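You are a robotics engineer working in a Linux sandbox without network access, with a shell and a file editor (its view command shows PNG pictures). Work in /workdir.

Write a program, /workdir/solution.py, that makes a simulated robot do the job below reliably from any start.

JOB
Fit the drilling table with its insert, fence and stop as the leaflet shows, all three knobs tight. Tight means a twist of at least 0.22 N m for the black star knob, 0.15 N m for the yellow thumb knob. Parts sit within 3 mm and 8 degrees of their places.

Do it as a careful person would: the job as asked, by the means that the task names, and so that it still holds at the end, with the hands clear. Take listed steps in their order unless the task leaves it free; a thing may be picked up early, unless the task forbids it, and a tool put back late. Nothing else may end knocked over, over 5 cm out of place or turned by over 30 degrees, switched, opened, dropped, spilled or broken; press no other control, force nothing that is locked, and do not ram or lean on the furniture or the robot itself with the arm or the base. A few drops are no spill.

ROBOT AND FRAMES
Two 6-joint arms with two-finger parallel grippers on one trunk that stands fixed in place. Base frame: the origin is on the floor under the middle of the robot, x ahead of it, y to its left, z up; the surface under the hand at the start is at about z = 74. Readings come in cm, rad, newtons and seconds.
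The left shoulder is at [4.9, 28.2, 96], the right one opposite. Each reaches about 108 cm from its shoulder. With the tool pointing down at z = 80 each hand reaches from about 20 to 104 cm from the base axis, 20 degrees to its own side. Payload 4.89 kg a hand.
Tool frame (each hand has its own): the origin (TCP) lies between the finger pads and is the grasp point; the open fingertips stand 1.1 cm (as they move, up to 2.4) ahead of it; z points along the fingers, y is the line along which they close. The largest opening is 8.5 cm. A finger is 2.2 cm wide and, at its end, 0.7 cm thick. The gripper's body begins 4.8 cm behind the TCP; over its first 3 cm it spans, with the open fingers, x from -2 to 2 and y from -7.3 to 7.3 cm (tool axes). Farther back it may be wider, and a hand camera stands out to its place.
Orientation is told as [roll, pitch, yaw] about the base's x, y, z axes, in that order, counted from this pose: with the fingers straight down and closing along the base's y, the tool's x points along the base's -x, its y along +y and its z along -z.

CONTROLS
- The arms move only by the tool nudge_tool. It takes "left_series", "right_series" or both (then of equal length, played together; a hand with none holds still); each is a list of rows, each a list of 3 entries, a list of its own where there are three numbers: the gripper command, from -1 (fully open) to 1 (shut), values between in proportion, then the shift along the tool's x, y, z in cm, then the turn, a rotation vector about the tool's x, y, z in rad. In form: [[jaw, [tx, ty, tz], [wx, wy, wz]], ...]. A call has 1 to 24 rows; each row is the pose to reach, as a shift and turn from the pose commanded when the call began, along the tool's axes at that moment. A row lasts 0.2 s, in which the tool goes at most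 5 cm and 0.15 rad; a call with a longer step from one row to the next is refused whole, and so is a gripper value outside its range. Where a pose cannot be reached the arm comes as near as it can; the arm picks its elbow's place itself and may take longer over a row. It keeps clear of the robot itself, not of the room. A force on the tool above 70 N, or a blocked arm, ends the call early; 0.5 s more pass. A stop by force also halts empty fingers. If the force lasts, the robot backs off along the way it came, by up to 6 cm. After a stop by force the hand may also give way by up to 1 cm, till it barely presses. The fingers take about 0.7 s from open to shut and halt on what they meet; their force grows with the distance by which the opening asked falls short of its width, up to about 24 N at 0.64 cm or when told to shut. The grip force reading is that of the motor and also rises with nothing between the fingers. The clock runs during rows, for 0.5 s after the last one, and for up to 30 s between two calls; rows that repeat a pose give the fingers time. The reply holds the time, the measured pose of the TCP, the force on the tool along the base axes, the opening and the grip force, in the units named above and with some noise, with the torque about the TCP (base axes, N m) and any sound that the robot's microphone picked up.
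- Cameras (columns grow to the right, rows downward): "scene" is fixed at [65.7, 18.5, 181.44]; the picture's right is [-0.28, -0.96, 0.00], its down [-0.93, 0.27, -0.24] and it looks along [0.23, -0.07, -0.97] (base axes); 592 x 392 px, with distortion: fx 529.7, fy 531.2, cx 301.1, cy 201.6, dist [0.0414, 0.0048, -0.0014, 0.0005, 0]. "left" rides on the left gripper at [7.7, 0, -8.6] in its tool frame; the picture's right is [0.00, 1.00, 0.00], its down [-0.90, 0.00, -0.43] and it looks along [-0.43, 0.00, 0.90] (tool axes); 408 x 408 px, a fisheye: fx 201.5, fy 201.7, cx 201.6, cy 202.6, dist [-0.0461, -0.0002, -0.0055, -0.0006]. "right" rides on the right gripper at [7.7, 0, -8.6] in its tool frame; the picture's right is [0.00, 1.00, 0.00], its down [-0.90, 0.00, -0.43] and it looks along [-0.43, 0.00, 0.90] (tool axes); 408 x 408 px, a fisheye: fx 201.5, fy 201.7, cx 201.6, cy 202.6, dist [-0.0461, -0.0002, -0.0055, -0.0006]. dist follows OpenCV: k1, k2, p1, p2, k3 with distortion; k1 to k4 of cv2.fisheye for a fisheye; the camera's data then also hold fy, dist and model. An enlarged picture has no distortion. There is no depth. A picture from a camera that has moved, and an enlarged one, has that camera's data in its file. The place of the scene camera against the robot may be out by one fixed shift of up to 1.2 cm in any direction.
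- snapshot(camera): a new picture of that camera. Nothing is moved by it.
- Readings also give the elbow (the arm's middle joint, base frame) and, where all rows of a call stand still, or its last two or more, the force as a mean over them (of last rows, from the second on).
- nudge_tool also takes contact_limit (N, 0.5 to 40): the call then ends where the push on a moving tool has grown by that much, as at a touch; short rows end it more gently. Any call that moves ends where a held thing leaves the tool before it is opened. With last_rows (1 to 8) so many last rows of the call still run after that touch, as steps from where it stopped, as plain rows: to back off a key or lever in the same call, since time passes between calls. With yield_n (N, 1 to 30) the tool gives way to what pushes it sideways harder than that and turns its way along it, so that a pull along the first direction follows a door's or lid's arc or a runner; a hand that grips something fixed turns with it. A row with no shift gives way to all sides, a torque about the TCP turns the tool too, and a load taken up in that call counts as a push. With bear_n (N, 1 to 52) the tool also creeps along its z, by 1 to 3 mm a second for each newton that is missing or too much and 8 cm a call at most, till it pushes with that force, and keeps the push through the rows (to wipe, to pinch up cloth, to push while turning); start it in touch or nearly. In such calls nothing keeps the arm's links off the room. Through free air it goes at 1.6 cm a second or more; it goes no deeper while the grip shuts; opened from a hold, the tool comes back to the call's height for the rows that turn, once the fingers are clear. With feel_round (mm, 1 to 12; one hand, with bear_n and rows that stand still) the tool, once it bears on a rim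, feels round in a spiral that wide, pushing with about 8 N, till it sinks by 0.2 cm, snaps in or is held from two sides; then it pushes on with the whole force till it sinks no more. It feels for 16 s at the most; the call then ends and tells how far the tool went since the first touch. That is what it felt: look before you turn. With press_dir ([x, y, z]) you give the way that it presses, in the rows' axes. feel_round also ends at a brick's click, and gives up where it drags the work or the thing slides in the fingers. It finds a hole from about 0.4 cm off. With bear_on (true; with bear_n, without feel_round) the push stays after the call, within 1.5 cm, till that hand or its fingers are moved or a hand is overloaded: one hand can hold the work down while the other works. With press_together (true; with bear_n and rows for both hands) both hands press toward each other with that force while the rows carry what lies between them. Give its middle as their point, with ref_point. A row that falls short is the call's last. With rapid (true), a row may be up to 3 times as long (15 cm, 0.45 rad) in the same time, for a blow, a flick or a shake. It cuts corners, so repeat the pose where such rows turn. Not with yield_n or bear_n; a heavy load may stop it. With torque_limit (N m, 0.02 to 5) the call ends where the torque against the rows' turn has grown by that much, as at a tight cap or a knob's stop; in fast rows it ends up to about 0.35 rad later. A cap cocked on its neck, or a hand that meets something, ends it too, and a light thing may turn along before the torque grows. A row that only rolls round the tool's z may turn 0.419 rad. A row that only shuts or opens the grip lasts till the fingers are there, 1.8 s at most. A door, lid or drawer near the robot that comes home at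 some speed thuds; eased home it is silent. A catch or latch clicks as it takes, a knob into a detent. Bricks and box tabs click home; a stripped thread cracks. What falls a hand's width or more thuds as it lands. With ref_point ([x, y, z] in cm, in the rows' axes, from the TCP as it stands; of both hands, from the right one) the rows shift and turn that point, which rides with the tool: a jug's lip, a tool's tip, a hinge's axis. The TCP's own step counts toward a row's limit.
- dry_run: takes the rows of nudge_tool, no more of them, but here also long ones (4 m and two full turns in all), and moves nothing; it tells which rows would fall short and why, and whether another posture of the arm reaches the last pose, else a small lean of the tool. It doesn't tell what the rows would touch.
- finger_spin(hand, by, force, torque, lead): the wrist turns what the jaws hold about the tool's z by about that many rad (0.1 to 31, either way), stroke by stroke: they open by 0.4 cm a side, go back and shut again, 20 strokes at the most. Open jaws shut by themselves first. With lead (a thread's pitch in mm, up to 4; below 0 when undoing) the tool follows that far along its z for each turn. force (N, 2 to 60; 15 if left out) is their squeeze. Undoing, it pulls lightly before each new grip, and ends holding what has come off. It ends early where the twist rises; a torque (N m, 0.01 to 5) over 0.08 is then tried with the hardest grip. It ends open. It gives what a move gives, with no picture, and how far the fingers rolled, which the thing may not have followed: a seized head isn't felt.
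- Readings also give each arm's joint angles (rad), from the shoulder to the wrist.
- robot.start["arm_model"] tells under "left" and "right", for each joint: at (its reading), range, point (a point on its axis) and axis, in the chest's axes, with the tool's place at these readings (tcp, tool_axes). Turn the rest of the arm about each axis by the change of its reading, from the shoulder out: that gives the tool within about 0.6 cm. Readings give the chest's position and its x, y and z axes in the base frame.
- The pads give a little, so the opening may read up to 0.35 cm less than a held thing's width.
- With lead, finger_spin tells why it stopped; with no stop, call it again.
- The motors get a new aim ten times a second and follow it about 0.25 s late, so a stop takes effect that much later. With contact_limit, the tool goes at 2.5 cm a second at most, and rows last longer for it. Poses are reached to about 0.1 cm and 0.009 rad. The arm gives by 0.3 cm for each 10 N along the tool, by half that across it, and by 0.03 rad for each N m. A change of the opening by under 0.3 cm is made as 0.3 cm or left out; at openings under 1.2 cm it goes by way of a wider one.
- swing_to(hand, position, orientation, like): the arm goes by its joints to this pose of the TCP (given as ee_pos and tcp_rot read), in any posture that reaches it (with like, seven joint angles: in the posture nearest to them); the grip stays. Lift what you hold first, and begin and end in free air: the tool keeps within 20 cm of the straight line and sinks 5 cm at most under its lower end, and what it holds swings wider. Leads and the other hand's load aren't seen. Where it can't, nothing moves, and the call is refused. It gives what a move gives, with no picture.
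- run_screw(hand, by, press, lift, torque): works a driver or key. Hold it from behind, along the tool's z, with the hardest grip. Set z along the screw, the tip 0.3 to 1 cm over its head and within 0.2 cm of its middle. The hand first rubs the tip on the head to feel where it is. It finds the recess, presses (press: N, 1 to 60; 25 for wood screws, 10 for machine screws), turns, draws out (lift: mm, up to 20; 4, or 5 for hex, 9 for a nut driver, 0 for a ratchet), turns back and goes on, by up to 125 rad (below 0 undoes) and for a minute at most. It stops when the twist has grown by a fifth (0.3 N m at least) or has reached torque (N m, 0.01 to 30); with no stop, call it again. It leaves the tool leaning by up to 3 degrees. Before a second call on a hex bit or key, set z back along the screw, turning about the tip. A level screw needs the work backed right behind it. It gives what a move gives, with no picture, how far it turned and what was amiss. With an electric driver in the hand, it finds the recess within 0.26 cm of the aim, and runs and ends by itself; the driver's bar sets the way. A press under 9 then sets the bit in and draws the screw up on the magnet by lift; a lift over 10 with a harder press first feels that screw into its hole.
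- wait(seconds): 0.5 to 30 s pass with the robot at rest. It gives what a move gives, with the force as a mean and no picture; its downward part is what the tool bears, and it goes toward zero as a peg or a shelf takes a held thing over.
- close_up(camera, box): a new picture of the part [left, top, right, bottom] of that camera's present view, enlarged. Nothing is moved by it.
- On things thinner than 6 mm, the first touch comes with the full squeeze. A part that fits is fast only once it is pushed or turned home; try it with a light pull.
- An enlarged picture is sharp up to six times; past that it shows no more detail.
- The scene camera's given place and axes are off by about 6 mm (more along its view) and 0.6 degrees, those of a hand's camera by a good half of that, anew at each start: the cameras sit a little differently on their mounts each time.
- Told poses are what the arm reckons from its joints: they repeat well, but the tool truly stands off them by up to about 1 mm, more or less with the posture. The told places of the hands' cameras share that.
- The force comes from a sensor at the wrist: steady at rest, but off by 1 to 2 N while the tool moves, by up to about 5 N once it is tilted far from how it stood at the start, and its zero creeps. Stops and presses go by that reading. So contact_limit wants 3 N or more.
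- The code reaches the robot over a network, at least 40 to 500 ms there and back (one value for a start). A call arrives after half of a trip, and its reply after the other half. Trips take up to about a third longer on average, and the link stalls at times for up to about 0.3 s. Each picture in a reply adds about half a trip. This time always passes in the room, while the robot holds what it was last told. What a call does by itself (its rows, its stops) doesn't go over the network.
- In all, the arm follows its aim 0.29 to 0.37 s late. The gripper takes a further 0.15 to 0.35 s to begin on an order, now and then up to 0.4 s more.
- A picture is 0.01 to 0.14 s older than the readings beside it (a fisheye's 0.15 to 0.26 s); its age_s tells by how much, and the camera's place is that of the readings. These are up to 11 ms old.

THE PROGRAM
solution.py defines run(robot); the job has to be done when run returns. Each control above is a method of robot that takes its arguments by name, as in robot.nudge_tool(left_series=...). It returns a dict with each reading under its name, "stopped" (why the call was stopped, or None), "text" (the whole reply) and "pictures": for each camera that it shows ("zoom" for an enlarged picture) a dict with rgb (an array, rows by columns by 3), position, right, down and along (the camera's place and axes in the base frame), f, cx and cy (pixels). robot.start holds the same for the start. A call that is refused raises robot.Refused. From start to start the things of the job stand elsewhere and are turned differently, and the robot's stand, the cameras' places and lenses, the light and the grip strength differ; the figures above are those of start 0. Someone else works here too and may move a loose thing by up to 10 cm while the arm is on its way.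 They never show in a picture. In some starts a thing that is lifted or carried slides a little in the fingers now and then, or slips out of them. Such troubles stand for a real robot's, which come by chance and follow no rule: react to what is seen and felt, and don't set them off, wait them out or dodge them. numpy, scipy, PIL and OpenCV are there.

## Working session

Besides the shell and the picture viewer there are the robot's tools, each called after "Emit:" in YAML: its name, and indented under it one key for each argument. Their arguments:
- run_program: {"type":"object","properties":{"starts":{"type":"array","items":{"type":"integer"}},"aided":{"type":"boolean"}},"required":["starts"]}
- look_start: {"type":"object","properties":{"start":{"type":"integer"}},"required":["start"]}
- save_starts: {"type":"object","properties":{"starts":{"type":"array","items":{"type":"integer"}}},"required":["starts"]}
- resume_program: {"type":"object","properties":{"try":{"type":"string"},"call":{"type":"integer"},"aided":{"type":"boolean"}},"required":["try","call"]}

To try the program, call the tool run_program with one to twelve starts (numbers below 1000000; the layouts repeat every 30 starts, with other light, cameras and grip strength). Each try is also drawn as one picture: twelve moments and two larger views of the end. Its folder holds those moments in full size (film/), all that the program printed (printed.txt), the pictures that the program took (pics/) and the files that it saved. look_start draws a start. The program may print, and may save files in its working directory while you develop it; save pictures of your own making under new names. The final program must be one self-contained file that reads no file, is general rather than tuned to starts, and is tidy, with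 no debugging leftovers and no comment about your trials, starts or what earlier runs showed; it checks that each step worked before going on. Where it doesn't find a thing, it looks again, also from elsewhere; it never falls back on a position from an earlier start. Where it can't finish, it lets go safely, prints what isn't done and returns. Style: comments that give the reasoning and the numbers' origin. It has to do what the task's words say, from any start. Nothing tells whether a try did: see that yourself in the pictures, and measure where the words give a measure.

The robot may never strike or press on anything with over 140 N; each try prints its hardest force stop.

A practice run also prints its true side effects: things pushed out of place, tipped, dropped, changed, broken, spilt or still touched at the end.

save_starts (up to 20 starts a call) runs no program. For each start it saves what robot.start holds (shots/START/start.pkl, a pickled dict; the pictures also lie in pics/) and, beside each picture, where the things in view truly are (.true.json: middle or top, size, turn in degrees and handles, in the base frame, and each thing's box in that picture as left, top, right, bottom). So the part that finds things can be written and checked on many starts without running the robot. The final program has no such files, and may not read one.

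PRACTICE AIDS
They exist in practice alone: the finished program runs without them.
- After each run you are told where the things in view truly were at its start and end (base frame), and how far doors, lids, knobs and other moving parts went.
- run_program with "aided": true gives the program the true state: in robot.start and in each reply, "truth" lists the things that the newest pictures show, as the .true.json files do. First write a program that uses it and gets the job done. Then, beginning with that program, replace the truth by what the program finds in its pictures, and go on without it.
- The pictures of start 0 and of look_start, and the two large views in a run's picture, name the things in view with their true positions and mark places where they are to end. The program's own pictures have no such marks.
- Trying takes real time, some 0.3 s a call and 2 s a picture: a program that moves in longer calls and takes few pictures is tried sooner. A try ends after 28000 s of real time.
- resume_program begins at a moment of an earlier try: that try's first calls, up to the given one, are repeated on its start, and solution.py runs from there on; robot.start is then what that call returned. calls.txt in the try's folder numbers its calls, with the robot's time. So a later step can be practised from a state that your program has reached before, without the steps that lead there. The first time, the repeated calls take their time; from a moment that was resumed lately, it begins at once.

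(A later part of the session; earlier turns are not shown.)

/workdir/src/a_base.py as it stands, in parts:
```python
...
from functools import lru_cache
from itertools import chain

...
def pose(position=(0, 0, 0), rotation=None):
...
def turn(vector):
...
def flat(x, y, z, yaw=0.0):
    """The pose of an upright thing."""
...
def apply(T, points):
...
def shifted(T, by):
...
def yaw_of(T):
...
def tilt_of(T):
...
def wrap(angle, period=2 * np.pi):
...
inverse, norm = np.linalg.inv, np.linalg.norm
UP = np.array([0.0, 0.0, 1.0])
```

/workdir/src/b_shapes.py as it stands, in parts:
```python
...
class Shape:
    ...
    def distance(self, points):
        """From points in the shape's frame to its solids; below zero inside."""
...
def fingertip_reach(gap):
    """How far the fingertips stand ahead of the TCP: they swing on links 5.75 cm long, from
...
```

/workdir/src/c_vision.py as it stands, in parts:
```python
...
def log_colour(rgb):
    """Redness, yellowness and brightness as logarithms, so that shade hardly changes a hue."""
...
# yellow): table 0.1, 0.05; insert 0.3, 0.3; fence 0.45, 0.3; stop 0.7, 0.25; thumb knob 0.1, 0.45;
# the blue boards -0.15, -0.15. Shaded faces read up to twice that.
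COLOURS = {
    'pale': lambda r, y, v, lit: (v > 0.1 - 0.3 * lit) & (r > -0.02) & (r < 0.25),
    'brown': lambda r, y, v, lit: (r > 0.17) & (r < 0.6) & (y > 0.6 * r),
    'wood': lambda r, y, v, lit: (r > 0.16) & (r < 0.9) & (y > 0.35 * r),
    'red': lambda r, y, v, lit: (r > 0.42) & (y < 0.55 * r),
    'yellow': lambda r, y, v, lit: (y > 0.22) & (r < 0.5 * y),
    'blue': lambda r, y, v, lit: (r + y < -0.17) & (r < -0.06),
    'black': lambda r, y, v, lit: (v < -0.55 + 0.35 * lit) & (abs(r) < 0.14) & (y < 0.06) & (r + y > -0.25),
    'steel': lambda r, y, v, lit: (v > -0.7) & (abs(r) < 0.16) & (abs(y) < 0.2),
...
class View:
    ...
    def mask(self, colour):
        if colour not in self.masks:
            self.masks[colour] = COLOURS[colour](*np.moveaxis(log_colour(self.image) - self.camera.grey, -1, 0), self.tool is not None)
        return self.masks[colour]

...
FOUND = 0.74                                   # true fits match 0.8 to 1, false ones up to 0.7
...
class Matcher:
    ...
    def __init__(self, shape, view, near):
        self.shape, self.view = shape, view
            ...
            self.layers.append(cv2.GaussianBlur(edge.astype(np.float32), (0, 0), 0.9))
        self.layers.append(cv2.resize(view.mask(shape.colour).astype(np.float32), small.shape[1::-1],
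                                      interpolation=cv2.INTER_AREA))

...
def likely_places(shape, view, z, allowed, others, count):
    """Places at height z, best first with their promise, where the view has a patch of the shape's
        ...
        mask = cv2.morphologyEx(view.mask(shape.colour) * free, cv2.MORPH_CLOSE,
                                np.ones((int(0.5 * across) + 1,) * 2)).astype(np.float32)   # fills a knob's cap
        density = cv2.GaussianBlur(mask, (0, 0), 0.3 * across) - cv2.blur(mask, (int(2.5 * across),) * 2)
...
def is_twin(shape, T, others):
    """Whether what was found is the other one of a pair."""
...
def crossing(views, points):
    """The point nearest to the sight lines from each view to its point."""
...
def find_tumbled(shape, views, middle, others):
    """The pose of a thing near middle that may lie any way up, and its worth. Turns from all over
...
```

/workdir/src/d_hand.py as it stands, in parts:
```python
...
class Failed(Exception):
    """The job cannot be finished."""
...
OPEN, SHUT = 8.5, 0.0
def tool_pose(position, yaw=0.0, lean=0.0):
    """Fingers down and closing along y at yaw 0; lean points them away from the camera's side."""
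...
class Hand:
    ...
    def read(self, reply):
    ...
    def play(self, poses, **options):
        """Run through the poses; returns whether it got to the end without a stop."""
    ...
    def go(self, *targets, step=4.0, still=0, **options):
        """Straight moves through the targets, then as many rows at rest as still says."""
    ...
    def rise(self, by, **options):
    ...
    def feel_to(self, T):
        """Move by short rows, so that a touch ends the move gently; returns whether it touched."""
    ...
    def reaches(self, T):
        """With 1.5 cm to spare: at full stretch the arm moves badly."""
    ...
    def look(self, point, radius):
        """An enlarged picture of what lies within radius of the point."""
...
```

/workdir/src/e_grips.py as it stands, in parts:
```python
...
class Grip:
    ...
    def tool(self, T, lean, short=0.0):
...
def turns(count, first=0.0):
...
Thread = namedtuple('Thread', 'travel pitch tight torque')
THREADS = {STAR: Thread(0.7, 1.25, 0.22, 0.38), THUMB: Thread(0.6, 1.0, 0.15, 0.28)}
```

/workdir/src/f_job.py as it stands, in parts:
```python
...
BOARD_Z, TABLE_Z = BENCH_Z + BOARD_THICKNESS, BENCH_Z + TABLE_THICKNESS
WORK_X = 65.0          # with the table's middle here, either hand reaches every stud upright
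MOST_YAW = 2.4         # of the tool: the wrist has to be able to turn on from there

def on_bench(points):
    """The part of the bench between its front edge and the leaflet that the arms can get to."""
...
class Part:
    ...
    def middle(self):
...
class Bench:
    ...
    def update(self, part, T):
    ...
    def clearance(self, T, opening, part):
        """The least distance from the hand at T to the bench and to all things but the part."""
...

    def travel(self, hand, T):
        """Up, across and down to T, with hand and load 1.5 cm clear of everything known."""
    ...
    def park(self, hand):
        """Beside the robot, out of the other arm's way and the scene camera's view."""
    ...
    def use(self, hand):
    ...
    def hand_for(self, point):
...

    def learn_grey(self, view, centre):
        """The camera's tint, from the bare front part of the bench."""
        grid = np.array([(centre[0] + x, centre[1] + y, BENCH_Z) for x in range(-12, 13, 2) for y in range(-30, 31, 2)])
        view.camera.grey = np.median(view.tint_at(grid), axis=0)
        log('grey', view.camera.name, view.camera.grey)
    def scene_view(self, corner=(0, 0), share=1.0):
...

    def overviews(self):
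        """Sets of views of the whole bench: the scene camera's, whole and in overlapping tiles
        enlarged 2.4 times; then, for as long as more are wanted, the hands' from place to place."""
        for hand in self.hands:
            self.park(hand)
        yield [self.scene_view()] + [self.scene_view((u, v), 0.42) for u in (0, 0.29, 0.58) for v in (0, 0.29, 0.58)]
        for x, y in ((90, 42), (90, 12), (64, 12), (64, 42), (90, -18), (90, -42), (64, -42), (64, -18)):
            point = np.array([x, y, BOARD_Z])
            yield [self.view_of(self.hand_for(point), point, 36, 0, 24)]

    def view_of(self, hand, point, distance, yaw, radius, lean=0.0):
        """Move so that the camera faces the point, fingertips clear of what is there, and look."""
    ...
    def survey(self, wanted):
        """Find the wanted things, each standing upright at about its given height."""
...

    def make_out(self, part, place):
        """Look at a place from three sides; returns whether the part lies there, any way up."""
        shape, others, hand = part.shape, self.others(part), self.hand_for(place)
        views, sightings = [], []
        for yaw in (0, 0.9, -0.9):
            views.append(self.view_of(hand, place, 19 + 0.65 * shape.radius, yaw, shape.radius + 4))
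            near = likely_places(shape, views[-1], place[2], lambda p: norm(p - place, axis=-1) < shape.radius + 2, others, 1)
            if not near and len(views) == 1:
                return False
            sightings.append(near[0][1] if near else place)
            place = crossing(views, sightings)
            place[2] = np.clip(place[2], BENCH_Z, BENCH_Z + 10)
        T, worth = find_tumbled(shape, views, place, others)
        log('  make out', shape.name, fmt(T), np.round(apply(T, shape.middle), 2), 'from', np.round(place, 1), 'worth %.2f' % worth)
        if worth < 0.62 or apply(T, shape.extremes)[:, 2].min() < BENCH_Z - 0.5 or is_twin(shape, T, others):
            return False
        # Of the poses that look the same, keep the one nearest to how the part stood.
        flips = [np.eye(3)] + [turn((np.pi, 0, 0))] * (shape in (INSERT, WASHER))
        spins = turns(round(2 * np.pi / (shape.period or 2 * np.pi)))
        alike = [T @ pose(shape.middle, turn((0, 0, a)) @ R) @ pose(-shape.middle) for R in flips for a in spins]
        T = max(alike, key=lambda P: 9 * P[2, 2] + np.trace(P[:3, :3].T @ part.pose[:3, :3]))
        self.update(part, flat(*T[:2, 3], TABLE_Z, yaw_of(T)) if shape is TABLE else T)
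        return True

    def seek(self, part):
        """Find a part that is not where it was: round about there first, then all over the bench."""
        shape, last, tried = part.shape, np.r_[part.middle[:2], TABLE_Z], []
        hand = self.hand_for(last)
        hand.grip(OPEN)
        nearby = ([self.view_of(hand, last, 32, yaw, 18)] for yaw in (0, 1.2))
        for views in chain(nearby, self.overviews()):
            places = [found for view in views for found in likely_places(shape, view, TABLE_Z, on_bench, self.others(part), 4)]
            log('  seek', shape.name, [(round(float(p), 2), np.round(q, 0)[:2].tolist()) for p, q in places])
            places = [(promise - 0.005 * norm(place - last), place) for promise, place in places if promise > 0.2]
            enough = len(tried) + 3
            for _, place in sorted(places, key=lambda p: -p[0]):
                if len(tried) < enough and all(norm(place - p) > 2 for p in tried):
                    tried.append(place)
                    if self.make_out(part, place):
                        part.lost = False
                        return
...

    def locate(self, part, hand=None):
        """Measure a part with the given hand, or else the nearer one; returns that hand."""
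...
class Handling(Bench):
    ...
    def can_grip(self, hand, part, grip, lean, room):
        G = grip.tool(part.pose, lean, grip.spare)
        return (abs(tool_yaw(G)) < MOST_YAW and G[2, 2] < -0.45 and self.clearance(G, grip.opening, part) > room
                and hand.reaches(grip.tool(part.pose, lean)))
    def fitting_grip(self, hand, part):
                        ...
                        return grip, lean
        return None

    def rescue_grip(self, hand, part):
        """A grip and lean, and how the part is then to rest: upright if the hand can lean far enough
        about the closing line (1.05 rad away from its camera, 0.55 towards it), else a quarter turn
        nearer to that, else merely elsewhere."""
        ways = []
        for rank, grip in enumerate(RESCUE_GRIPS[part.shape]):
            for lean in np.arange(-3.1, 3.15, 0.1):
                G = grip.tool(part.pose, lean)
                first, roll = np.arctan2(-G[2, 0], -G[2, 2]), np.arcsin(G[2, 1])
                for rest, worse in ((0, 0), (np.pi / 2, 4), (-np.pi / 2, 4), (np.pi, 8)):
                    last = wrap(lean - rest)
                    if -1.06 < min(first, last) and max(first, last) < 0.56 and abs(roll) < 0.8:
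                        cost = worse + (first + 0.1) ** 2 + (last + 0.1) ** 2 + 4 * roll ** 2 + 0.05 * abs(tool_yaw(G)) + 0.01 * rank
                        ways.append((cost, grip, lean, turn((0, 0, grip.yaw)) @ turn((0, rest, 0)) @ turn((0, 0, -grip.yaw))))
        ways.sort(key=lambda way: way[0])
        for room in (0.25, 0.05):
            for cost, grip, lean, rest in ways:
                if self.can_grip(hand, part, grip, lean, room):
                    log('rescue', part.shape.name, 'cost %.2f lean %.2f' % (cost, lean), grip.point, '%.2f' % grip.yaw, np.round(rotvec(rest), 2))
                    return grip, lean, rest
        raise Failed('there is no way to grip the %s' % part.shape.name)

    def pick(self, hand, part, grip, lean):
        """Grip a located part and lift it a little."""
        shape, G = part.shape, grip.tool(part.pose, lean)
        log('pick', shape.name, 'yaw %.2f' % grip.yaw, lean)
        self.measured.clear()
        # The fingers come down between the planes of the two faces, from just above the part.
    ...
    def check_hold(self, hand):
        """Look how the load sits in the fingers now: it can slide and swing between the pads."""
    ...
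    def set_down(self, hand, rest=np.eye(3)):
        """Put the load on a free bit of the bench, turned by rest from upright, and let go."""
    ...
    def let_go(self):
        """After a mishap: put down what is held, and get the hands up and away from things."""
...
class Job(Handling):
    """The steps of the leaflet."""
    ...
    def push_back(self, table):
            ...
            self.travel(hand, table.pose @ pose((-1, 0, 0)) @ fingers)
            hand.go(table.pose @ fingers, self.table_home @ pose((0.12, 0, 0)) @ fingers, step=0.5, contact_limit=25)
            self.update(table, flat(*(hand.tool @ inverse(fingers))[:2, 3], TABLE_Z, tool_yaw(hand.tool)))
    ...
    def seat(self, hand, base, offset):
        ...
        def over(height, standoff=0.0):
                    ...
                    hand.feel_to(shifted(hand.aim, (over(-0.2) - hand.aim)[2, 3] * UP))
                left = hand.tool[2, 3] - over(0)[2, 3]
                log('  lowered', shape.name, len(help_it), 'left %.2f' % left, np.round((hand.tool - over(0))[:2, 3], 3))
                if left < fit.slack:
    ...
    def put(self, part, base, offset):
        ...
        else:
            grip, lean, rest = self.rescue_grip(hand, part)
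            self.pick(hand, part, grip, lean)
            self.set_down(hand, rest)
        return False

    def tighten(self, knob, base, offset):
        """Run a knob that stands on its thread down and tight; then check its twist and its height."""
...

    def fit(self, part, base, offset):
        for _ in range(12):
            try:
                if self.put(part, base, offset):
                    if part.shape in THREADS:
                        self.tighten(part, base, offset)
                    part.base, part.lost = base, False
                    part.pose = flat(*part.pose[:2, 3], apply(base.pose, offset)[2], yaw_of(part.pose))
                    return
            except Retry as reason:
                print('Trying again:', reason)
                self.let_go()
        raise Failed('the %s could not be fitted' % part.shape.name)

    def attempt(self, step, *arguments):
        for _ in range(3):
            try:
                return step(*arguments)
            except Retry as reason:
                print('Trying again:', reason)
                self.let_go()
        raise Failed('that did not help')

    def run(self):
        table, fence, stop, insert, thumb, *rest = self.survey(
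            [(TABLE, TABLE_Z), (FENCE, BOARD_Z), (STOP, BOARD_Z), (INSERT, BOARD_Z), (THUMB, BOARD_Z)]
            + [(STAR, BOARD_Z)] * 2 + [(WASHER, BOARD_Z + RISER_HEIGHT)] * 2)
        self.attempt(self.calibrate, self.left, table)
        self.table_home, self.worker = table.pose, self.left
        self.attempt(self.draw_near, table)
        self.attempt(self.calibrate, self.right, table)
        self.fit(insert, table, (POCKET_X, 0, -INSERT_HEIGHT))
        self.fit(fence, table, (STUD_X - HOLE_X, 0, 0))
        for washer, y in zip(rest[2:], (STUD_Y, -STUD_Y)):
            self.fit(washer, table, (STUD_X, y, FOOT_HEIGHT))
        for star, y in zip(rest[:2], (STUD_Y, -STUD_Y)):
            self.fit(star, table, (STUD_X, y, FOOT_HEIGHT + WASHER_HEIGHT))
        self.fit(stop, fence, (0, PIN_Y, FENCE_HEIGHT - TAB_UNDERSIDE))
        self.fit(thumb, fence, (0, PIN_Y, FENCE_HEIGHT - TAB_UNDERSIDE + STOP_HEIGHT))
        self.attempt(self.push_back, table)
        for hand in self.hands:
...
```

```bash
cd /workdir && python3 - <<'E'
import re
def sub(f,a,b,n=1):
    s=open(f).read(); assert s.count(a)>=1,(f,a); open(f,'w').write(s.replace(a,b) if n==0 else s.replace(a,b,n))
V,H,G,J='src/c_vision.py','src/d_hand.py','src/e_grips.py','src/f_job.py'
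sub(V,"""# the blue boards -0.15, -0.15. Shaded faces read up to twice that.
""","""# the blue boards -0.15, -0.15. Shaded faces read up to twice that. A hand's camera sees things lit
# from the front: there a black knob is only 0.3 to 1.3 darker than the bench, shadows up to 0.4.
""")
sub(V,"""    'black': lambda r, y, v, lit: (v < -0.55 + 0.35 * lit) & (abs(r) < 0.14) & (y < 0.06) & (r + y > -0.25),""",
"""    'black': lambda r, y, v, lit: (np.clip(2.5 * (0.25 * lit - 0.35 - v), 0, 1)
                                   * (abs(r) < 0.14) * (y < 0.06) * (r + y > -0.25)),""")
sub(V,"""            self.masks[colour] = COLOURS[colour](*np.moveaxis(log_colour(self.image) - self.camera.grey, -1, 0), self.tool is not None)
""","""            tints = np.moveaxis(log_colour(self.image) - self.camera.grey, -1, 0)
            self.masks[colour] = np.float32(COLOURS[colour](*tints, self.tool is not None))
""")
sub(V,"cv2.resize(view.mask(shape.colour).astype(np.float32), small.shape[1::-1],\n                                      interpolation=cv2.INTER_AREA))","cv2.resize(view.mask(shape.colour), small.shape[1::-1], interpolation=cv2.INTER_AREA))")
sub(V,"np.ones((int(0.5 * across) + 1,) * 2)).astype(np.float32)   # fills","np.ones((int(0.5 * across) + 1,) * 2))   # fills")

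sub(H,"for _ in range(12):\n            self.play([self.aim @ flat(0, 0, 0, 0.015)] * 3)","for _ in range(15):\n            self.play([self.aim @ flat(0, 0, 0, 0.02)] * 3)")
sub(G,"THREADS = {STAR: Thread(0.7, 1.25, 0.22, 0.38), THUMB: Thread(0.6, 1.0, 0.15, 0.28)}","THREADS = {STAR: Thread(0.7, 1.25, 0.22, 0.44), THUMB: Thread(0.6, 1.0, 0.15, 0.33)}")

sub(J,'''    def overviews(self):
        """Sets of views of the whole bench: the scene camera's, whole and in overlapping tiles
        enlarged 2.4 times; then, for as long as more are wanted, the hands' from place to place."""
        for hand in self.hands:
            self.park(hand)
        yield [self.scene_view()] + [self.scene_view((u, v), 0.42) for u in (0, 0.29, 0.58) for v in (0, 0.29, 0.58)]
        for x, y in ((90, 42), (90, 12), (64, 12), (64, 42), (90, -18), (90, -42), (64, -42), (64, -18)):
            point = np.array([x, y, BOARD_Z])
            yield [self.view_of(self.hand_for(point), point, 36, 0, 24)]
''','''    def overviews(self, first=None):
        """Sets of views of the whole bench: the scene camera's, whole and in overlapping tiles
        enlarged 2.4 times; then, for as long as more are wanted, the hands' from place to place."""
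        for hand in self.hands:
            self.park(hand)
        corners = product((0, 0.29, 0.58), repeat=2)
        yield [self.scene_view()] + [self.scene_view(corner, 0.42) for corner in corners]
        points = [np.array([x, y, BOARD_Z]) for y in (42, 12, -18, -40) for x in (90, 64)]
        if first is not None:
            yield [self.view_of(self.hand_for(first), first, 30, yaw, 16) for yaw in (0.8, -0.8)]
            points.sort(key=lambda point: norm(point - first))
        for point in points:
            yield [self.view_of(self.hand_for(point), point, 36, 0, 24)]
''')
sub('src/a_base.py','from itertools import chain','from itertools import product')
sub(J,'''        for hand in self.hands:
            below = np.array([hand.tool[0, 3] + 4, hand.tool[1, 3], BENCH_Z])
            self.learn_grey(hand.look(below, 14), below)
            self.park(hand)
        whole = self.scene_view()
        self.learn_grey(whole, (62, 0))
''','''        for hand in self.hands:
            self.learn_grey(self.view_of(self.use(hand), BARE_BENCH + (0, 10 * hand.side, 0), 36, 0, 14))
            self.park(hand)
        whole = self.scene_view()
        self.learn_grey(whole)
''')
sub(J,'''    def learn_grey(self, view, centre):
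        """The camera's tint, from the bare front part of the bench."""
        grid = np.array([(centre[0] + x, centre[1] + y, BENCH_Z) for x in range(-12, 13, 2) for y in range(-30, 31, 2)])
''','''    def learn_grey(self, view):
        """The camera's tint, from the bare front part of the bench."""
        grid = BARE_BENCH + [(x, y, 0) for x in range(-10, 11, 2) for y in range(-30, 31, 2)]
''')
sub(J,"MOST_YAW = 2.4 ","BARE_BENCH = np.array([62.0, 0.0, BENCH_Z])\nMOST_YAW = 2.4 ")
s=open(J).read()
a=s.index("    def make_out(self"); b=s.index("    def locate(self")
s=s[:a]+'''    def make_out(self, part, place):
        """Look at a place from three sides for the part, any way up; returns its worth and pose."""
        shape, others, hand, first = part.shape, self.others(part), self.hand_for(place), place
        views, sightings = [], []
        for yaw in (0, 0.9, -0.9):
            views.append(self.view_of(hand, place, 19 + 0.65 * shape.radius, yaw, shape.radius + 4))
            near = likely_places(shape, views[-1], place[2], lambda p: norm(p - place, axis=-1) < shape.radius + 2,
                                 others, 1)
            sightings.append(near[0][1] if near else place)
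            place = first + np.clip(crossing(views, sightings) - first, (-3, -3, BENCH_Z - first[2]), (3, 3, 7))
        T, worth = find_tumbled(shape, views, place, others)
        log('  make out', shape.name, fmt(T), np.round(apply(T, shape.middle), 2), 'from', np.round(first, 1), np.round(place, 1), 'worth %.2f' % worth)
        if apply(T, shape.extremes)[:, 2].min() < BENCH_Z - 0.5 or is_twin(shape, T, others):
            return 0.0, T
        if shape is TABLE:
            return worth, flat(*T[:2, 3], TABLE_Z, yaw_of(T))
        # Of the poses that look the same, keep the one nearest to how the part stood.
        flips = [np.eye(3)] + [turn((np.pi, 0, 0))] * (shape in (INSERT, WASHER))
        spins = turns(round(2 * np.pi / (shape.period or 2 * np.pi)))
        alike = [T @ pose(shape.middle, turn((0, 0, a)) @ R) @ pose(-shape.middle) for R in flips for a in spins]
        return worth, max(alike, key=lambda P: 9 * P[2, 2] + np.trace(P[:3, :3].T @ part.pose[:3, :3]))

    def seek(self, part):
        """Find a part that is not where it was: in each overview, the three likeliest new places are
        looked at closely. Places near to where it was last come first."""
        shape, last, tried = part.shape, np.r_[part.middle[:2], TABLE_Z], []
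        for hand in self.hands:
            hand.grip(OPEN)
        for views in self.overviews(last):
            places = [found for view in views
                      for found in likely_places(shape, view, TABLE_Z, on_bench, self.others(part), 4)]
            places.sort(key=lambda found: 0.005 * norm(found[1] - last) - found[0])
            log('  seek', shape.name, [(round(float(p), 2), np.round(q, 0)[:2].tolist()) for p, q in places[:8]])
            best, best_worth, enough = None, 0.68, len(tried) + 3
            for promise, place in places:
                if promise > 0.2 and len(tried) < enough and all(norm(place - p) > 2 for p in tried):
                    tried.append(place)
                    worth, T = self.make_out(part, place)
                    if worth > best_worth:
                        best, best_worth = T, worth
                    if worth > FOUND + 0.06:
                        break
            if best is not None:
                self.update(part, best)
                part.lost = False
                return
        raise Failed('the %s was not found again' % shape.name)

'''+s[b:]
open(J,'w').write(s)
sub(J,"G[2, 2] < -0.45","G[2, 2] < -0.38")
sub(J,"(1.05 rad away from its camera, 0.55 towards it)","(1.15 rad away from its camera, 0.7 towards it)")
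sub(J,"if -1.06 < min(first, last) and max(first, last) < 0.56","if -1.15 < min(first, last) and max(first, last) < 0.7")
sub(J,"""        raise Failed('there is no way to grip the %s' % part.shape.name)
""",'''        return None

    def shove(self, hand, part):
        """Push a part that cannot be gripped 4 cm along, with the shut fingers, to where it has most room."""
        points, ways = part.extremes, []
        height = points[:, 2].min() + min(0.5, np.ptp(points[:, 2]) / 3) + fingertip_reach(SHUT)
        for angle in turns(16):
            ahead = np.array([np.cos(angle), np.sin(angle), 0])
            behind = part.middle + ((points - part.middle) @ ahead).min() * ahead
            start = tool_pose((*(behind - 1.8 * ahead)[:2], height), wrap(angle + np.pi / 2, np.pi))
            if self.clearance(start, SHUT, part) > 0.08 and on_bench(part.middle + 9 * ahead):
                room = sum(min(self.room_round(points + way * ahead, part), 3) for way in (1, 2, 3, 4))
                ways.append((room - 0.5 * ahead[0], start, shifted(start, 5.1 * ahead)))
        for _, start, end in sorted(ways, key=lambda way: -way[0]):
            if hand.reaches(start) and hand.reaches(end):
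                break
        else:
            raise Failed('there is no way to get at the %s' % part.shape.name)
        log('shove', part.shape.name, np.round(start[:3, 3], 1), np.round(end[:3, 3], 1))
        self.measured.clear()
        part.lost = True
        hand.grip(SHUT)
        self.travel(hand, shifted(start, 0.5 * UP))
        if hand.feel_to(start):
            hand.rise(0.1)
        hand.go(shifted(hand.aim, (end - start)[:3, 3]), step=0.3, contact_limit=5)
        hand.go(shifted(hand.aim, 0.1 * (start - end)[:3, 3]))
        hand.rise(8)
''')
sub(J,'''    def travel(self, hand, T):''','''    def room_round(self, points, part):
        """The least distance from the points to things, other than the part, that stand above their foot."""
        points = points[points[:, 2] > points[:, 2].min() + 0.15]
        return min(shape.distance(apply(inverse(P), points)).min() for shape, P in self.others(part)
                   if apply(P, shape.extremes)[:, 2].max() > points[:, 2].min())

    def travel(self, hand, T):''')
sub(J,"""        else:
            grip, lean, rest = self.rescue_grip(hand, part)
            self.pick(hand, part, grip, lean)
            self.set_down(hand, rest)
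        return False
""","""        elif way := self.rescue_grip(hand, part):
            self.pick(hand, part, *way[:2])
            self.set_down(hand, way[2])
        else:
            self.shove(hand, part)
        return False
""")
sub(J,"step=0.5, contact_limit=25)","step=0.5, contact_limit=40)")
sub(J,"""                left = hand.tool[2, 3] - over(0)[2, 3]
""","""                if hand.tool[2, 3] - over(0)[2, 3] > fit.slack:
                    self.check_hold(hand)        # it may only have slid down in the fingers
                left = hand.tool[2, 3] - over(0)[2, 3]
""")
s=open(J).read()
a=s.index("    def fit(self, part")
s=s[:a]+'''    def fit(self, part, base, offset):
        for _ in range(8):
            if self.put(part, base, offset):
                break
        else:
            raise Failed('the %s could not be fitted' % part.shape.name)
        if part.shape in THREADS:
            self.tighten(part, base, offset)
        part.base, part.lost = base, False
        part.pose = flat(*part.pose[:2, 3], apply(base.pose, offset)[2], yaw_of(part.pose))

    def attempt(self, step, *arguments):
        for _ in range(6):
            try:
                return step(*arguments)
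            except (Retry, self.robot.Refused) as reason:
                print('Trying again:', reason)
                log('RETRY', reason)
                self.let_go()
        raise Failed('trying again did not help')

    def prepare(self):
        """Find everything and bring the table within reach; returns the parts."""
        table, *parts = self.survey(
            [(TABLE, TABLE_Z), (FENCE, BOARD_Z), (STOP, BOARD_Z), (INSERT, BOARD_Z), (THUMB, BOARD_Z)]
            + [(STAR, BOARD_Z)] * 2 + [(WASHER, BOARD_Z + RISER_HEIGHT)] * 2)
        self.attempt(self.calibrate, self.left, table)
        self.table_home, self.worker = table.pose, self.left
        self.attempt(self.draw_near, table)
        self.attempt(self.calibrate, self.right, table)
        return table, *parts

    def run(self, to_do):
        """Work off the list of steps; what is left in it has not been done."""
        table, fence, stop, insert, thumb, star, other_star, washer, other_washer = self.prepare()
        stop_z = FENCE_HEIGHT - TAB_UNDERSIDE
        for part, base, offset in ((insert, table, (POCKET_X, 0, -INSERT_HEIGHT)),
                                   (fence, table, (STUD_X - HOLE_X, 0, 0)),
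                                   (washer, table, (STUD_X, STUD_Y, FOOT_HEIGHT)),
                                   (other_washer, table, (STUD_X, -STUD_Y, FOOT_HEIGHT)),
                                   (star, table, (STUD_X, STUD_Y, FOOT_HEIGHT + WASHER_HEIGHT)),
                                   (other_star, table, (STUD_X, -STUD_Y, FOOT_HEIGHT + WASHER_HEIGHT)),
                                   (stop, fence, (0, PIN_Y, stop_z)),
                                   (thumb, fence, (0, PIN_Y, stop_z + STOP_HEIGHT))):
            self.attempt(self.fit, part, base, offset)
            to_do.pop(0)
        self.attempt(self.push_back, table)
        to_do.pop(0)


def run(robot):
    robot = Watch(robot)
    job = Job(robot)
    robot.job = job
    to_do = ['insert', 'fence', 'left washer', 'right washer', 'left star knob', 'right star knob',
             'stop', 'thumb knob', 'table back in its place']
    try:
        job.run(to_do)
    except (Failed, Retry, robot.Refused) as reason:
        print('Stopped: %s. Not done: %s.' % (reason, ', '.join(to_do)))
        job.let_go()
    for hand in job.hands:
        job.park(hand)
'''
open(J,'w').write(s)
E
cat > dev/log.py <<'E'


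def log(*a):
    with open('log.txt', 'a') as f: print(*a, file=f)
def fmt(T): return '%s yaw %.3f tilt %.3f'%(np.round(T[:3,3],2),yaw_of(T),tilt_of(T))
STRESS = None


class Watch:
    """dev only: reports changes in the truth"""
    def __init__(s, robot):
        s.robot, s.start, s.known, s.n, s.Refused = robot, robot.start, [], 0, robot.Refused
        s.see(robot.start)
    def see(s, r):
        for t in [t for t in r.get('truth') or [] if 'centre' in t]:
            key=(t['name'],np.array(t['centre']),t.get('tilt',0))
            if not any(k[0]==key[0] and norm(k[1]-key[1])<0.25 and abs(k[2]-key[2])<2 for k in s.known):
                s.known.append(key)
                if s.n: log('   TRUTH #%d'%s.n,t['name'],t['centre'],t.get('yaw'),t.get('tilt',0))
    def __getattr__(s, name):
        def call(**k):
            r=STRESS(s,k) if STRESS and name=='nudge_tool' else None
            if r is None: r=getattr(s.robot,name)(**k); s.n+=1
            s.see(r)
            if r.get('stopped') and 'as much as was asked' not in r['stopped']: log('   STOP #%d'%s.n,name,r['stopped'])
            return r
        return call
E
cat > dev/stress.py <<'E'


# dev only: let parts go in mid-carry, to practise the recovery
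SEED = 1
CHANCE = {'insert': 1, 'fence': .5, 'washer': .7, 'star knob': 1, 'stop': 1, 'thumb knob': 1}
_state = {}
def STRESS(s, k):
    if 'rng' not in _state:
        _state['rng'] = np.random.default_rng([SEED, int(abs(s.start['right_ee_pos'][0])*1000)])
    rng = _state['rng']
    for hand in s.job.hands:
        rows, part = k.get(hand.name+'_series'), hand.load
        if rows and part and norm(rows[-1][1]) > 1:
            plan = _state.setdefault(id(part), [rng.choice([0, 1, 2], p=[.08, .72, .2]) if rng.random() < CHANCE[part.shape.name] else -1])
            plan[0] -= 1
            if plan[0] == -1:
                at = rng.integers(max(1, len(rows)-4)); jaw = max(-1., 1-(hand.gap+1.5)/4.25)
                rows = rows + rows[-1:]*6
                r = s.robot.nudge_tool(**{hand.name+'_series': rows[:at]+[[jaw]+row[1:] for row in rows[at:at+5]]})
                s.see(r)
                r = s.robot.nudge_tool(**{hand.name+'_series': [[jaw,[0,0,0],[0,0,0]]]*3}); s.n += 2
                log('DROP', part.shape.name, 'at', r[hand.name+'_ee_pos'])
                hand.opening = hand.gap+1.5
                return dict(r, stopped='the held thing left the tool')
Job.tighten = lambda self, *a: None
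Job.push_back = lambda self, *a: None
_attempt = Job.attempt
def _lenient(self, step, *a):
    try:
        return _attempt(self, step, *a)
    except Failed as e:
        print('FAILED', e); log('FAILED', e); self.let_go()
        if step.__name__ != 'fit' or a[0].shape in (FENCE, STOP): raise
Job.attempt = _lenient
E
echo 'cd /workdir && cat src/[a-z]_*.py dev/log.py $1 > solution.py && python3 -m py_compile solution.py && wc -l solution.py' > dev/build.sh
sh dev/build.sh dev/stress.py; cat dev/t2.py; python3 dev/t2.py | tail -25
```

```text
1547 solution.py
exec(open('/workdir/dev/load.py').read())
log=lambda *a:None
for st in (3,5,8,12,16,17):
    d=pickle.load(open(f'runs/011_start{st}/shots.pkl','rb'))
    cam=Camera('scene')
    full=View(d['scene'],cam)
    g=np.array([[x,y,74] for x in range(50,76,3) for y in range(-30,40,3)]); cam.grey=np.median(full.tint_at(g),0)
    tiles=[View(t,cam) for t in d['tiles']]
    tr=[truth_pose(t) for t in d['truth'] if t['name'] in NAMES]
    allowed=lambda p:(p[...,0]>45)&(p[...,0]<108)&(abs(p[...,1])<62)
    others=[]; t0=time.time(); out=[]
    for s,z in ((TABLE,76.5),(FENCE,74.9),(STOP,74.9),(INSERT,74.9),(STAR,74.9),(STAR,74.9),(THUMB,74.9),(WASHER,75.7),(WASHER,75.7)):
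        T=find(s,[full] if s.radius>8 else tiles,allowed,others,flat(0,0,z))
        if T is None: out.append(s.name+' NONE'); continue
        Tt=min([P for a,P in tr if a is s] or [np.eye(4)],key=lambda P:norm((P-T)[:3,3]))
        out.append('%s %s %.2f'%(s.name[:3],np.round((T-Tt)[:2,3],1),wrap(yaw_of(T)-yaw_of(Tt),s.period or 1e-9)))
        others.append((s,T))
    print(st,'%.1fs'%(time.time()-t0),' | '.join(out))
3 2.7s tab [0.5 0.4] -0.00 | fen [0.7 0.5] -0.01 | sto [0.6 0.2] -0.03 | ins [0.6 0.3] -0.00 | sta [0.3 0.6] -0.01 | sta [0.3 0.5] -0.01 | thu [0.2 0.7] -0.00 | was [0.3 0.5] 0.00 | was [0.4 0.5] 0.00
5 2.7s tab [-0.   0.2] -0.00 | fen [0.2 0.3] -0.01 | sto [0.2 0.1] -0.03 | ins [0.1 0.1] -0.02 | sta [-0.1  0.1] 0.00 | sta [-0.1  0. ] -0.01 | thu [-0.2  0. ] -0.01 | was [-0.  0.] -0.00 | was [-0.1  0. ] 0.00
8 2.8s tab [ 1.1 -0.3] 0.00 | fen [ 0.9 -0. ] 0.00 | sto [ 0.7 -0.1] -0.00 | ins [ 0.8 -0.1] 0.01 | sta [ 1.2 -0.6] 0.00 | sta [ 1.2 -0.5] 0.00 | thu [ 1.3 -0.6] 0.00 | was [ 1.2 -0.5] -0.00 | was [ 1.1 -0.4] -0.00
12 2.7s tab [-0.1  0.8] -0.01 | fen [-0.   0.8] -0.01 | sto [0.  0.7] 0.01 | ins [-0.   0.7] -0.01 | sta [-0.2  0.8] -0.02 | sta [-0.2  0.9] -0.01 | thu [-0.3  0.9] -0.00 | was [-0.2  0.8] -0.00 | was [-0.2  0.9] -0.00
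16 3.8s tab [-0.7  0.3] -0.00 | fen [-0.4  0.5] -0.01 | sto [-0.6  0.3] -0.02 | ins [-0.6  0.3] -0.02 | sta [-0.8  0.2] -0.00 | sta [-0.8  0.2] -0.00 | thu [-0.9  0.1] -0.02 | was [-0.7  0.2] 0.00 | was [-0.7  0.2] 0.00
17 2.9s tab [-0.  -1.2] -0.01 | fen [ 0.1 -1.2] -0.01 | sto [-0.1 -1.6] -0.02 | ins [-0.1 -1.4] -0.01 | sta [-0.1 -1.2] -0.00 | sta [-0.1 -1.2] -0.00 | thu [-0.1 -1.2] -0.01 | was [-0.1 -1.2] -0.00 | was [-0.1 -1.2] -0.00
```

Emit:
run_program:
  starts: [30,31,32,33]
  aided: true

```text
start 30: the program ran to its end; ended at 1179 s after 800 calls; force stops 0; side effects: none; picture: runs/026_start30/film.png
truly, at the start (base frame, cm): drilling table middle [87.6, 7.8, 76.7], turned -86.0 degrees; drilling insert middle [88.8, 34.2, 75.6], turned -92.0 degrees; drilling fence middle [96.8, 40.9, 78.1], turned -92.0 degrees; fence stop middle [89.4, 48.2, 77.5], turned -92.0 degrees; fence washer middle [89.5, -12.5, 75.8], turned -90.0 degrees; fence washer middle [96.5, -12.5, 75.8], turned -90.0 degrees; black star knob middle [96.5, -20.5, 76.9], turned -90.0 degrees; black star knob middle [90.5, -26.0, 76.9], turned -90.0 degrees; yellow thumb knob middle [96.5, -32.0, 76.3], turned -90.0 degrees; knob board middle [93.0, -22.5, 74.8], turned -90.0 degrees
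truly, at the end (base frame, cm): drilling table middle [65.1, 6.0, 76.7], turned -86.0 degrees; drilling insert middle [61.0, 5.7, 75.8], turned -86.0 degrees; drilling fence middle [70.5, 6.3, 79.7], turned -86.0 degrees; fence stop middle [66.8, 9.5, 79.3], turned -86.0 degrees; fence washer middle [72.3, -3.4, 78.1], turned -84.0 degrees; black star knob middle [72.3, -3.5, 81.1], turned -120.0 degrees; black star knob middle [70.8, 16.5, 81.1], turned -60.0 degrees; yellow thumb knob middle [68.0, 9.6, 83.9], turned -60.0 degrees
Trying again: the insert slipped out of the fingers
Trying again: the fence slipped out of the fingers
Trying again: the washer slipped out of the fingers
Trying again: the star knob slipped out of the fingers
Trying again: the star knob slipped out of the fingers
Trying again: the stop slipped out of the fingers
Trying again: the thumb knob slipped out of the fingers

start 31: the program ran to its end; ended at 732 s after 467 calls; force stops 0; side effects: none; picture: runs/026_start31/film.png
truly, at the start (base frame, cm): drilling table middle [87.4, 8.9, 76.7], turned -91.0 degrees; drilling insert middle [89.4, 33.2, 75.6], turned -81.0 degrees; drilling fence middle [96.0, 41.3, 78.1], turned -81.0 degrees; fence stop middle [87.3, 47.0, 77.5], turned -81.0 degrees; fence washer middle [89.5, -12.5, 75.8], turned -90.0 degrees; fence washer middle [96.5, -12.5, 75.8], turned -90.0 degrees; black star knob middle [96.5, -20.5, 76.9], turned -90.0 degrees; black star knob middle [90.5, -26.0, 76.9], turned -90.0 degrees; yellow thumb knob middle [96.5, -32.0, 76.3], turned -90.0 degrees; knob board middle [93.0, -22.5, 74.8], turned -90.0 degrees
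truly, at the end (base frame, cm): drilling table middle [65.2, 9.4, 76.7], turned -91.0 degrees; drilling insert middle [61.3, 9.5, 75.8], turned -92.0 degrees; drilling fence middle [89.9, 33.4, 80.2], turned -85.0 degrees; fence stop middle [87.3, 47.3, 77.5], turned -82.0 degrees; fence washer middle [89.5, -12.5, 75.8], turned -90.0 degrees; fence washer middle [96.5, -12.5, 75.8], turned -90.0 degrees; black star knob middle [96.5, -20.5, 76.9], turned -90.0 degrees; black star knob middle [90.5, -26.0, 76.9], turned -90.0 degrees; yellow thumb knob middle [96.5, -32.0, 76.3], turned -90.0 degrees
Trying again: the insert slipped out of the fingers
Trying again: the fence slipped out of the fingers
FAILED the fence was not found again
Stopped: the fence was not found again. Not done: fence, left washer, right washer, left star knob, right star knob, stop, thumb knob, table back in its place.

start 32: the program ran to its end; ended at 1699 s after 1166 calls; force stops 0; side effects: none; picture: runs/026_start32/film.png
truly, at the start (base frame, cm): drilling table middle [84.7, 7.3, 76.7], turned -86.0 degrees; drilling insert middle [87.9, 34.5, 75.6], turned -82.0 degrees; drilling fence middle [94.8, 42.5, 78.1], turned -82.0 degrees; fence stop middle [86.2, 48.4, 77.5], turned -82.0 degrees; fence washer middle [89.8, -12.8, 75.8], turned -94.0 degrees; fence washer middle [96.8, -13.3, 75.8], turned -94.0 degrees; black star knob middle [96.3, -21.2, 76.9], turned -94.0 degrees; black star knob middle [89.9, -26.3, 76.9], turned -94.0 degrees; yellow thumb knob middle [95.5, -32.7, 76.3], turned -94.0 degrees; fence board middle [90.5, 41.9, 74.4], turned -82.0 degrees
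truly, at the end (base frame, cm): drilling table middle [65.2, 6.1, 76.7], turned -87.0 degrees; drilling insert middle [61.3, 5.9, 75.8], turned -87.0 degrees; drilling fence middle [70.6, 6.5, 79.7], turned -87.0 degrees; fence stop middle [62.5, 14.5, 78.2], turned -4.0 degrees; fence washer middle [72.3, -3.4, 78.1], turned 43.0 degrees; fence washer middle [71.1, 16.5, 78.1], turned -102.0 degrees; black star knob middle [72.3, -3.5, 81.1], turned -120.0 degrees; black star knob middle [71.2, 16.5, 81.1], turned -120.0 degrees; yellow thumb knob middle [95.5, -32.8, 76.3], turned -94.0 degrees
Trying again: the insert slipped out of the fingers
Trying again: the washer slipped out of the fingers
Trying again: the washer slipped out of the fingers
Trying again: the washer slipped out of the fingers
Trying again: the fingers closed to 0.0 cm on the washer
Trying again: the fingers met something above the washer
Trying again: the star knob slipped out of the fingers
Trying again: the star knob slipped out of the fingers
Trying again: the stop slipped out of the fingers
FAILED the stop could not be fitted
Stopped: the stop could not be fitted. Not done: stop, thumb knob, table back in its place.

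start 33: the program ran to its end; ended at 1264 s after 885 calls; force stops 0; side effects: none; picture: runs/026_start33/film.png
truly, at the start (base frame, cm): drilling table middle [85.0, 7.8, 76.7], turned -93.0 degrees; drilling insert middle [86.2, 31.7, 75.6], turned -86.0 degrees; drilling fence middle [93.6, 39.2, 78.1], turned -86.0 degrees; fence stop middle [85.5, 45.7, 77.5], turned -86.0 degrees; fence washer middle [89.5, -12.5, 75.8], turned -90.0 degrees; fence washer middle [96.5, -12.5, 75.8], turned -90.0 degrees; black star knob middle [96.5, -20.5, 76.9], turned -90.0 degrees; black star knob middle [90.5, -26.0, 76.9], turned -90.0 degrees; yellow thumb knob middle [96.5, -32.0, 76.3], turned -90.0 degrees; fence board middle [89.2, 38.9, 74.4], turned -86.0 degrees
truly, at the end (base frame, cm): drilling table middle [65.3, 8.7, 76.7], turned -93.0 degrees; drilling insert middle [61.2, 8.9, 75.8], turned -93.0 degrees; drilling fence middle [70.6, 8.4, 79.7], turned -93.0 degrees; fence stop middle [67.4, 12.0, 79.3], turned -93.0 degrees; fence washer middle [71.3, -1.6, 78.1], turned -91.0 degrees; fence washer middle [72.2, 18.4, 78.1], turned -135.0 degrees; black star knob middle [71.2, -1.6, 81.1], turned -60.0 degrees; black star knob middle [72.3, 18.4, 81.1], turned -60.0 degrees; yellow thumb knob middle [68.5, 12.0, 83.9], turned -60.0 degrees
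Trying again: the insert slipped out of the fingers
Trying again: the washer slipped out of the fingers
Trying again: the star knob slipped out of the fingers
Trying again: the star knob slipped out of the fingers
Trying again: the stop slipped out of the fingers
Trying again: the thumb knob slipped out of the fingers
```

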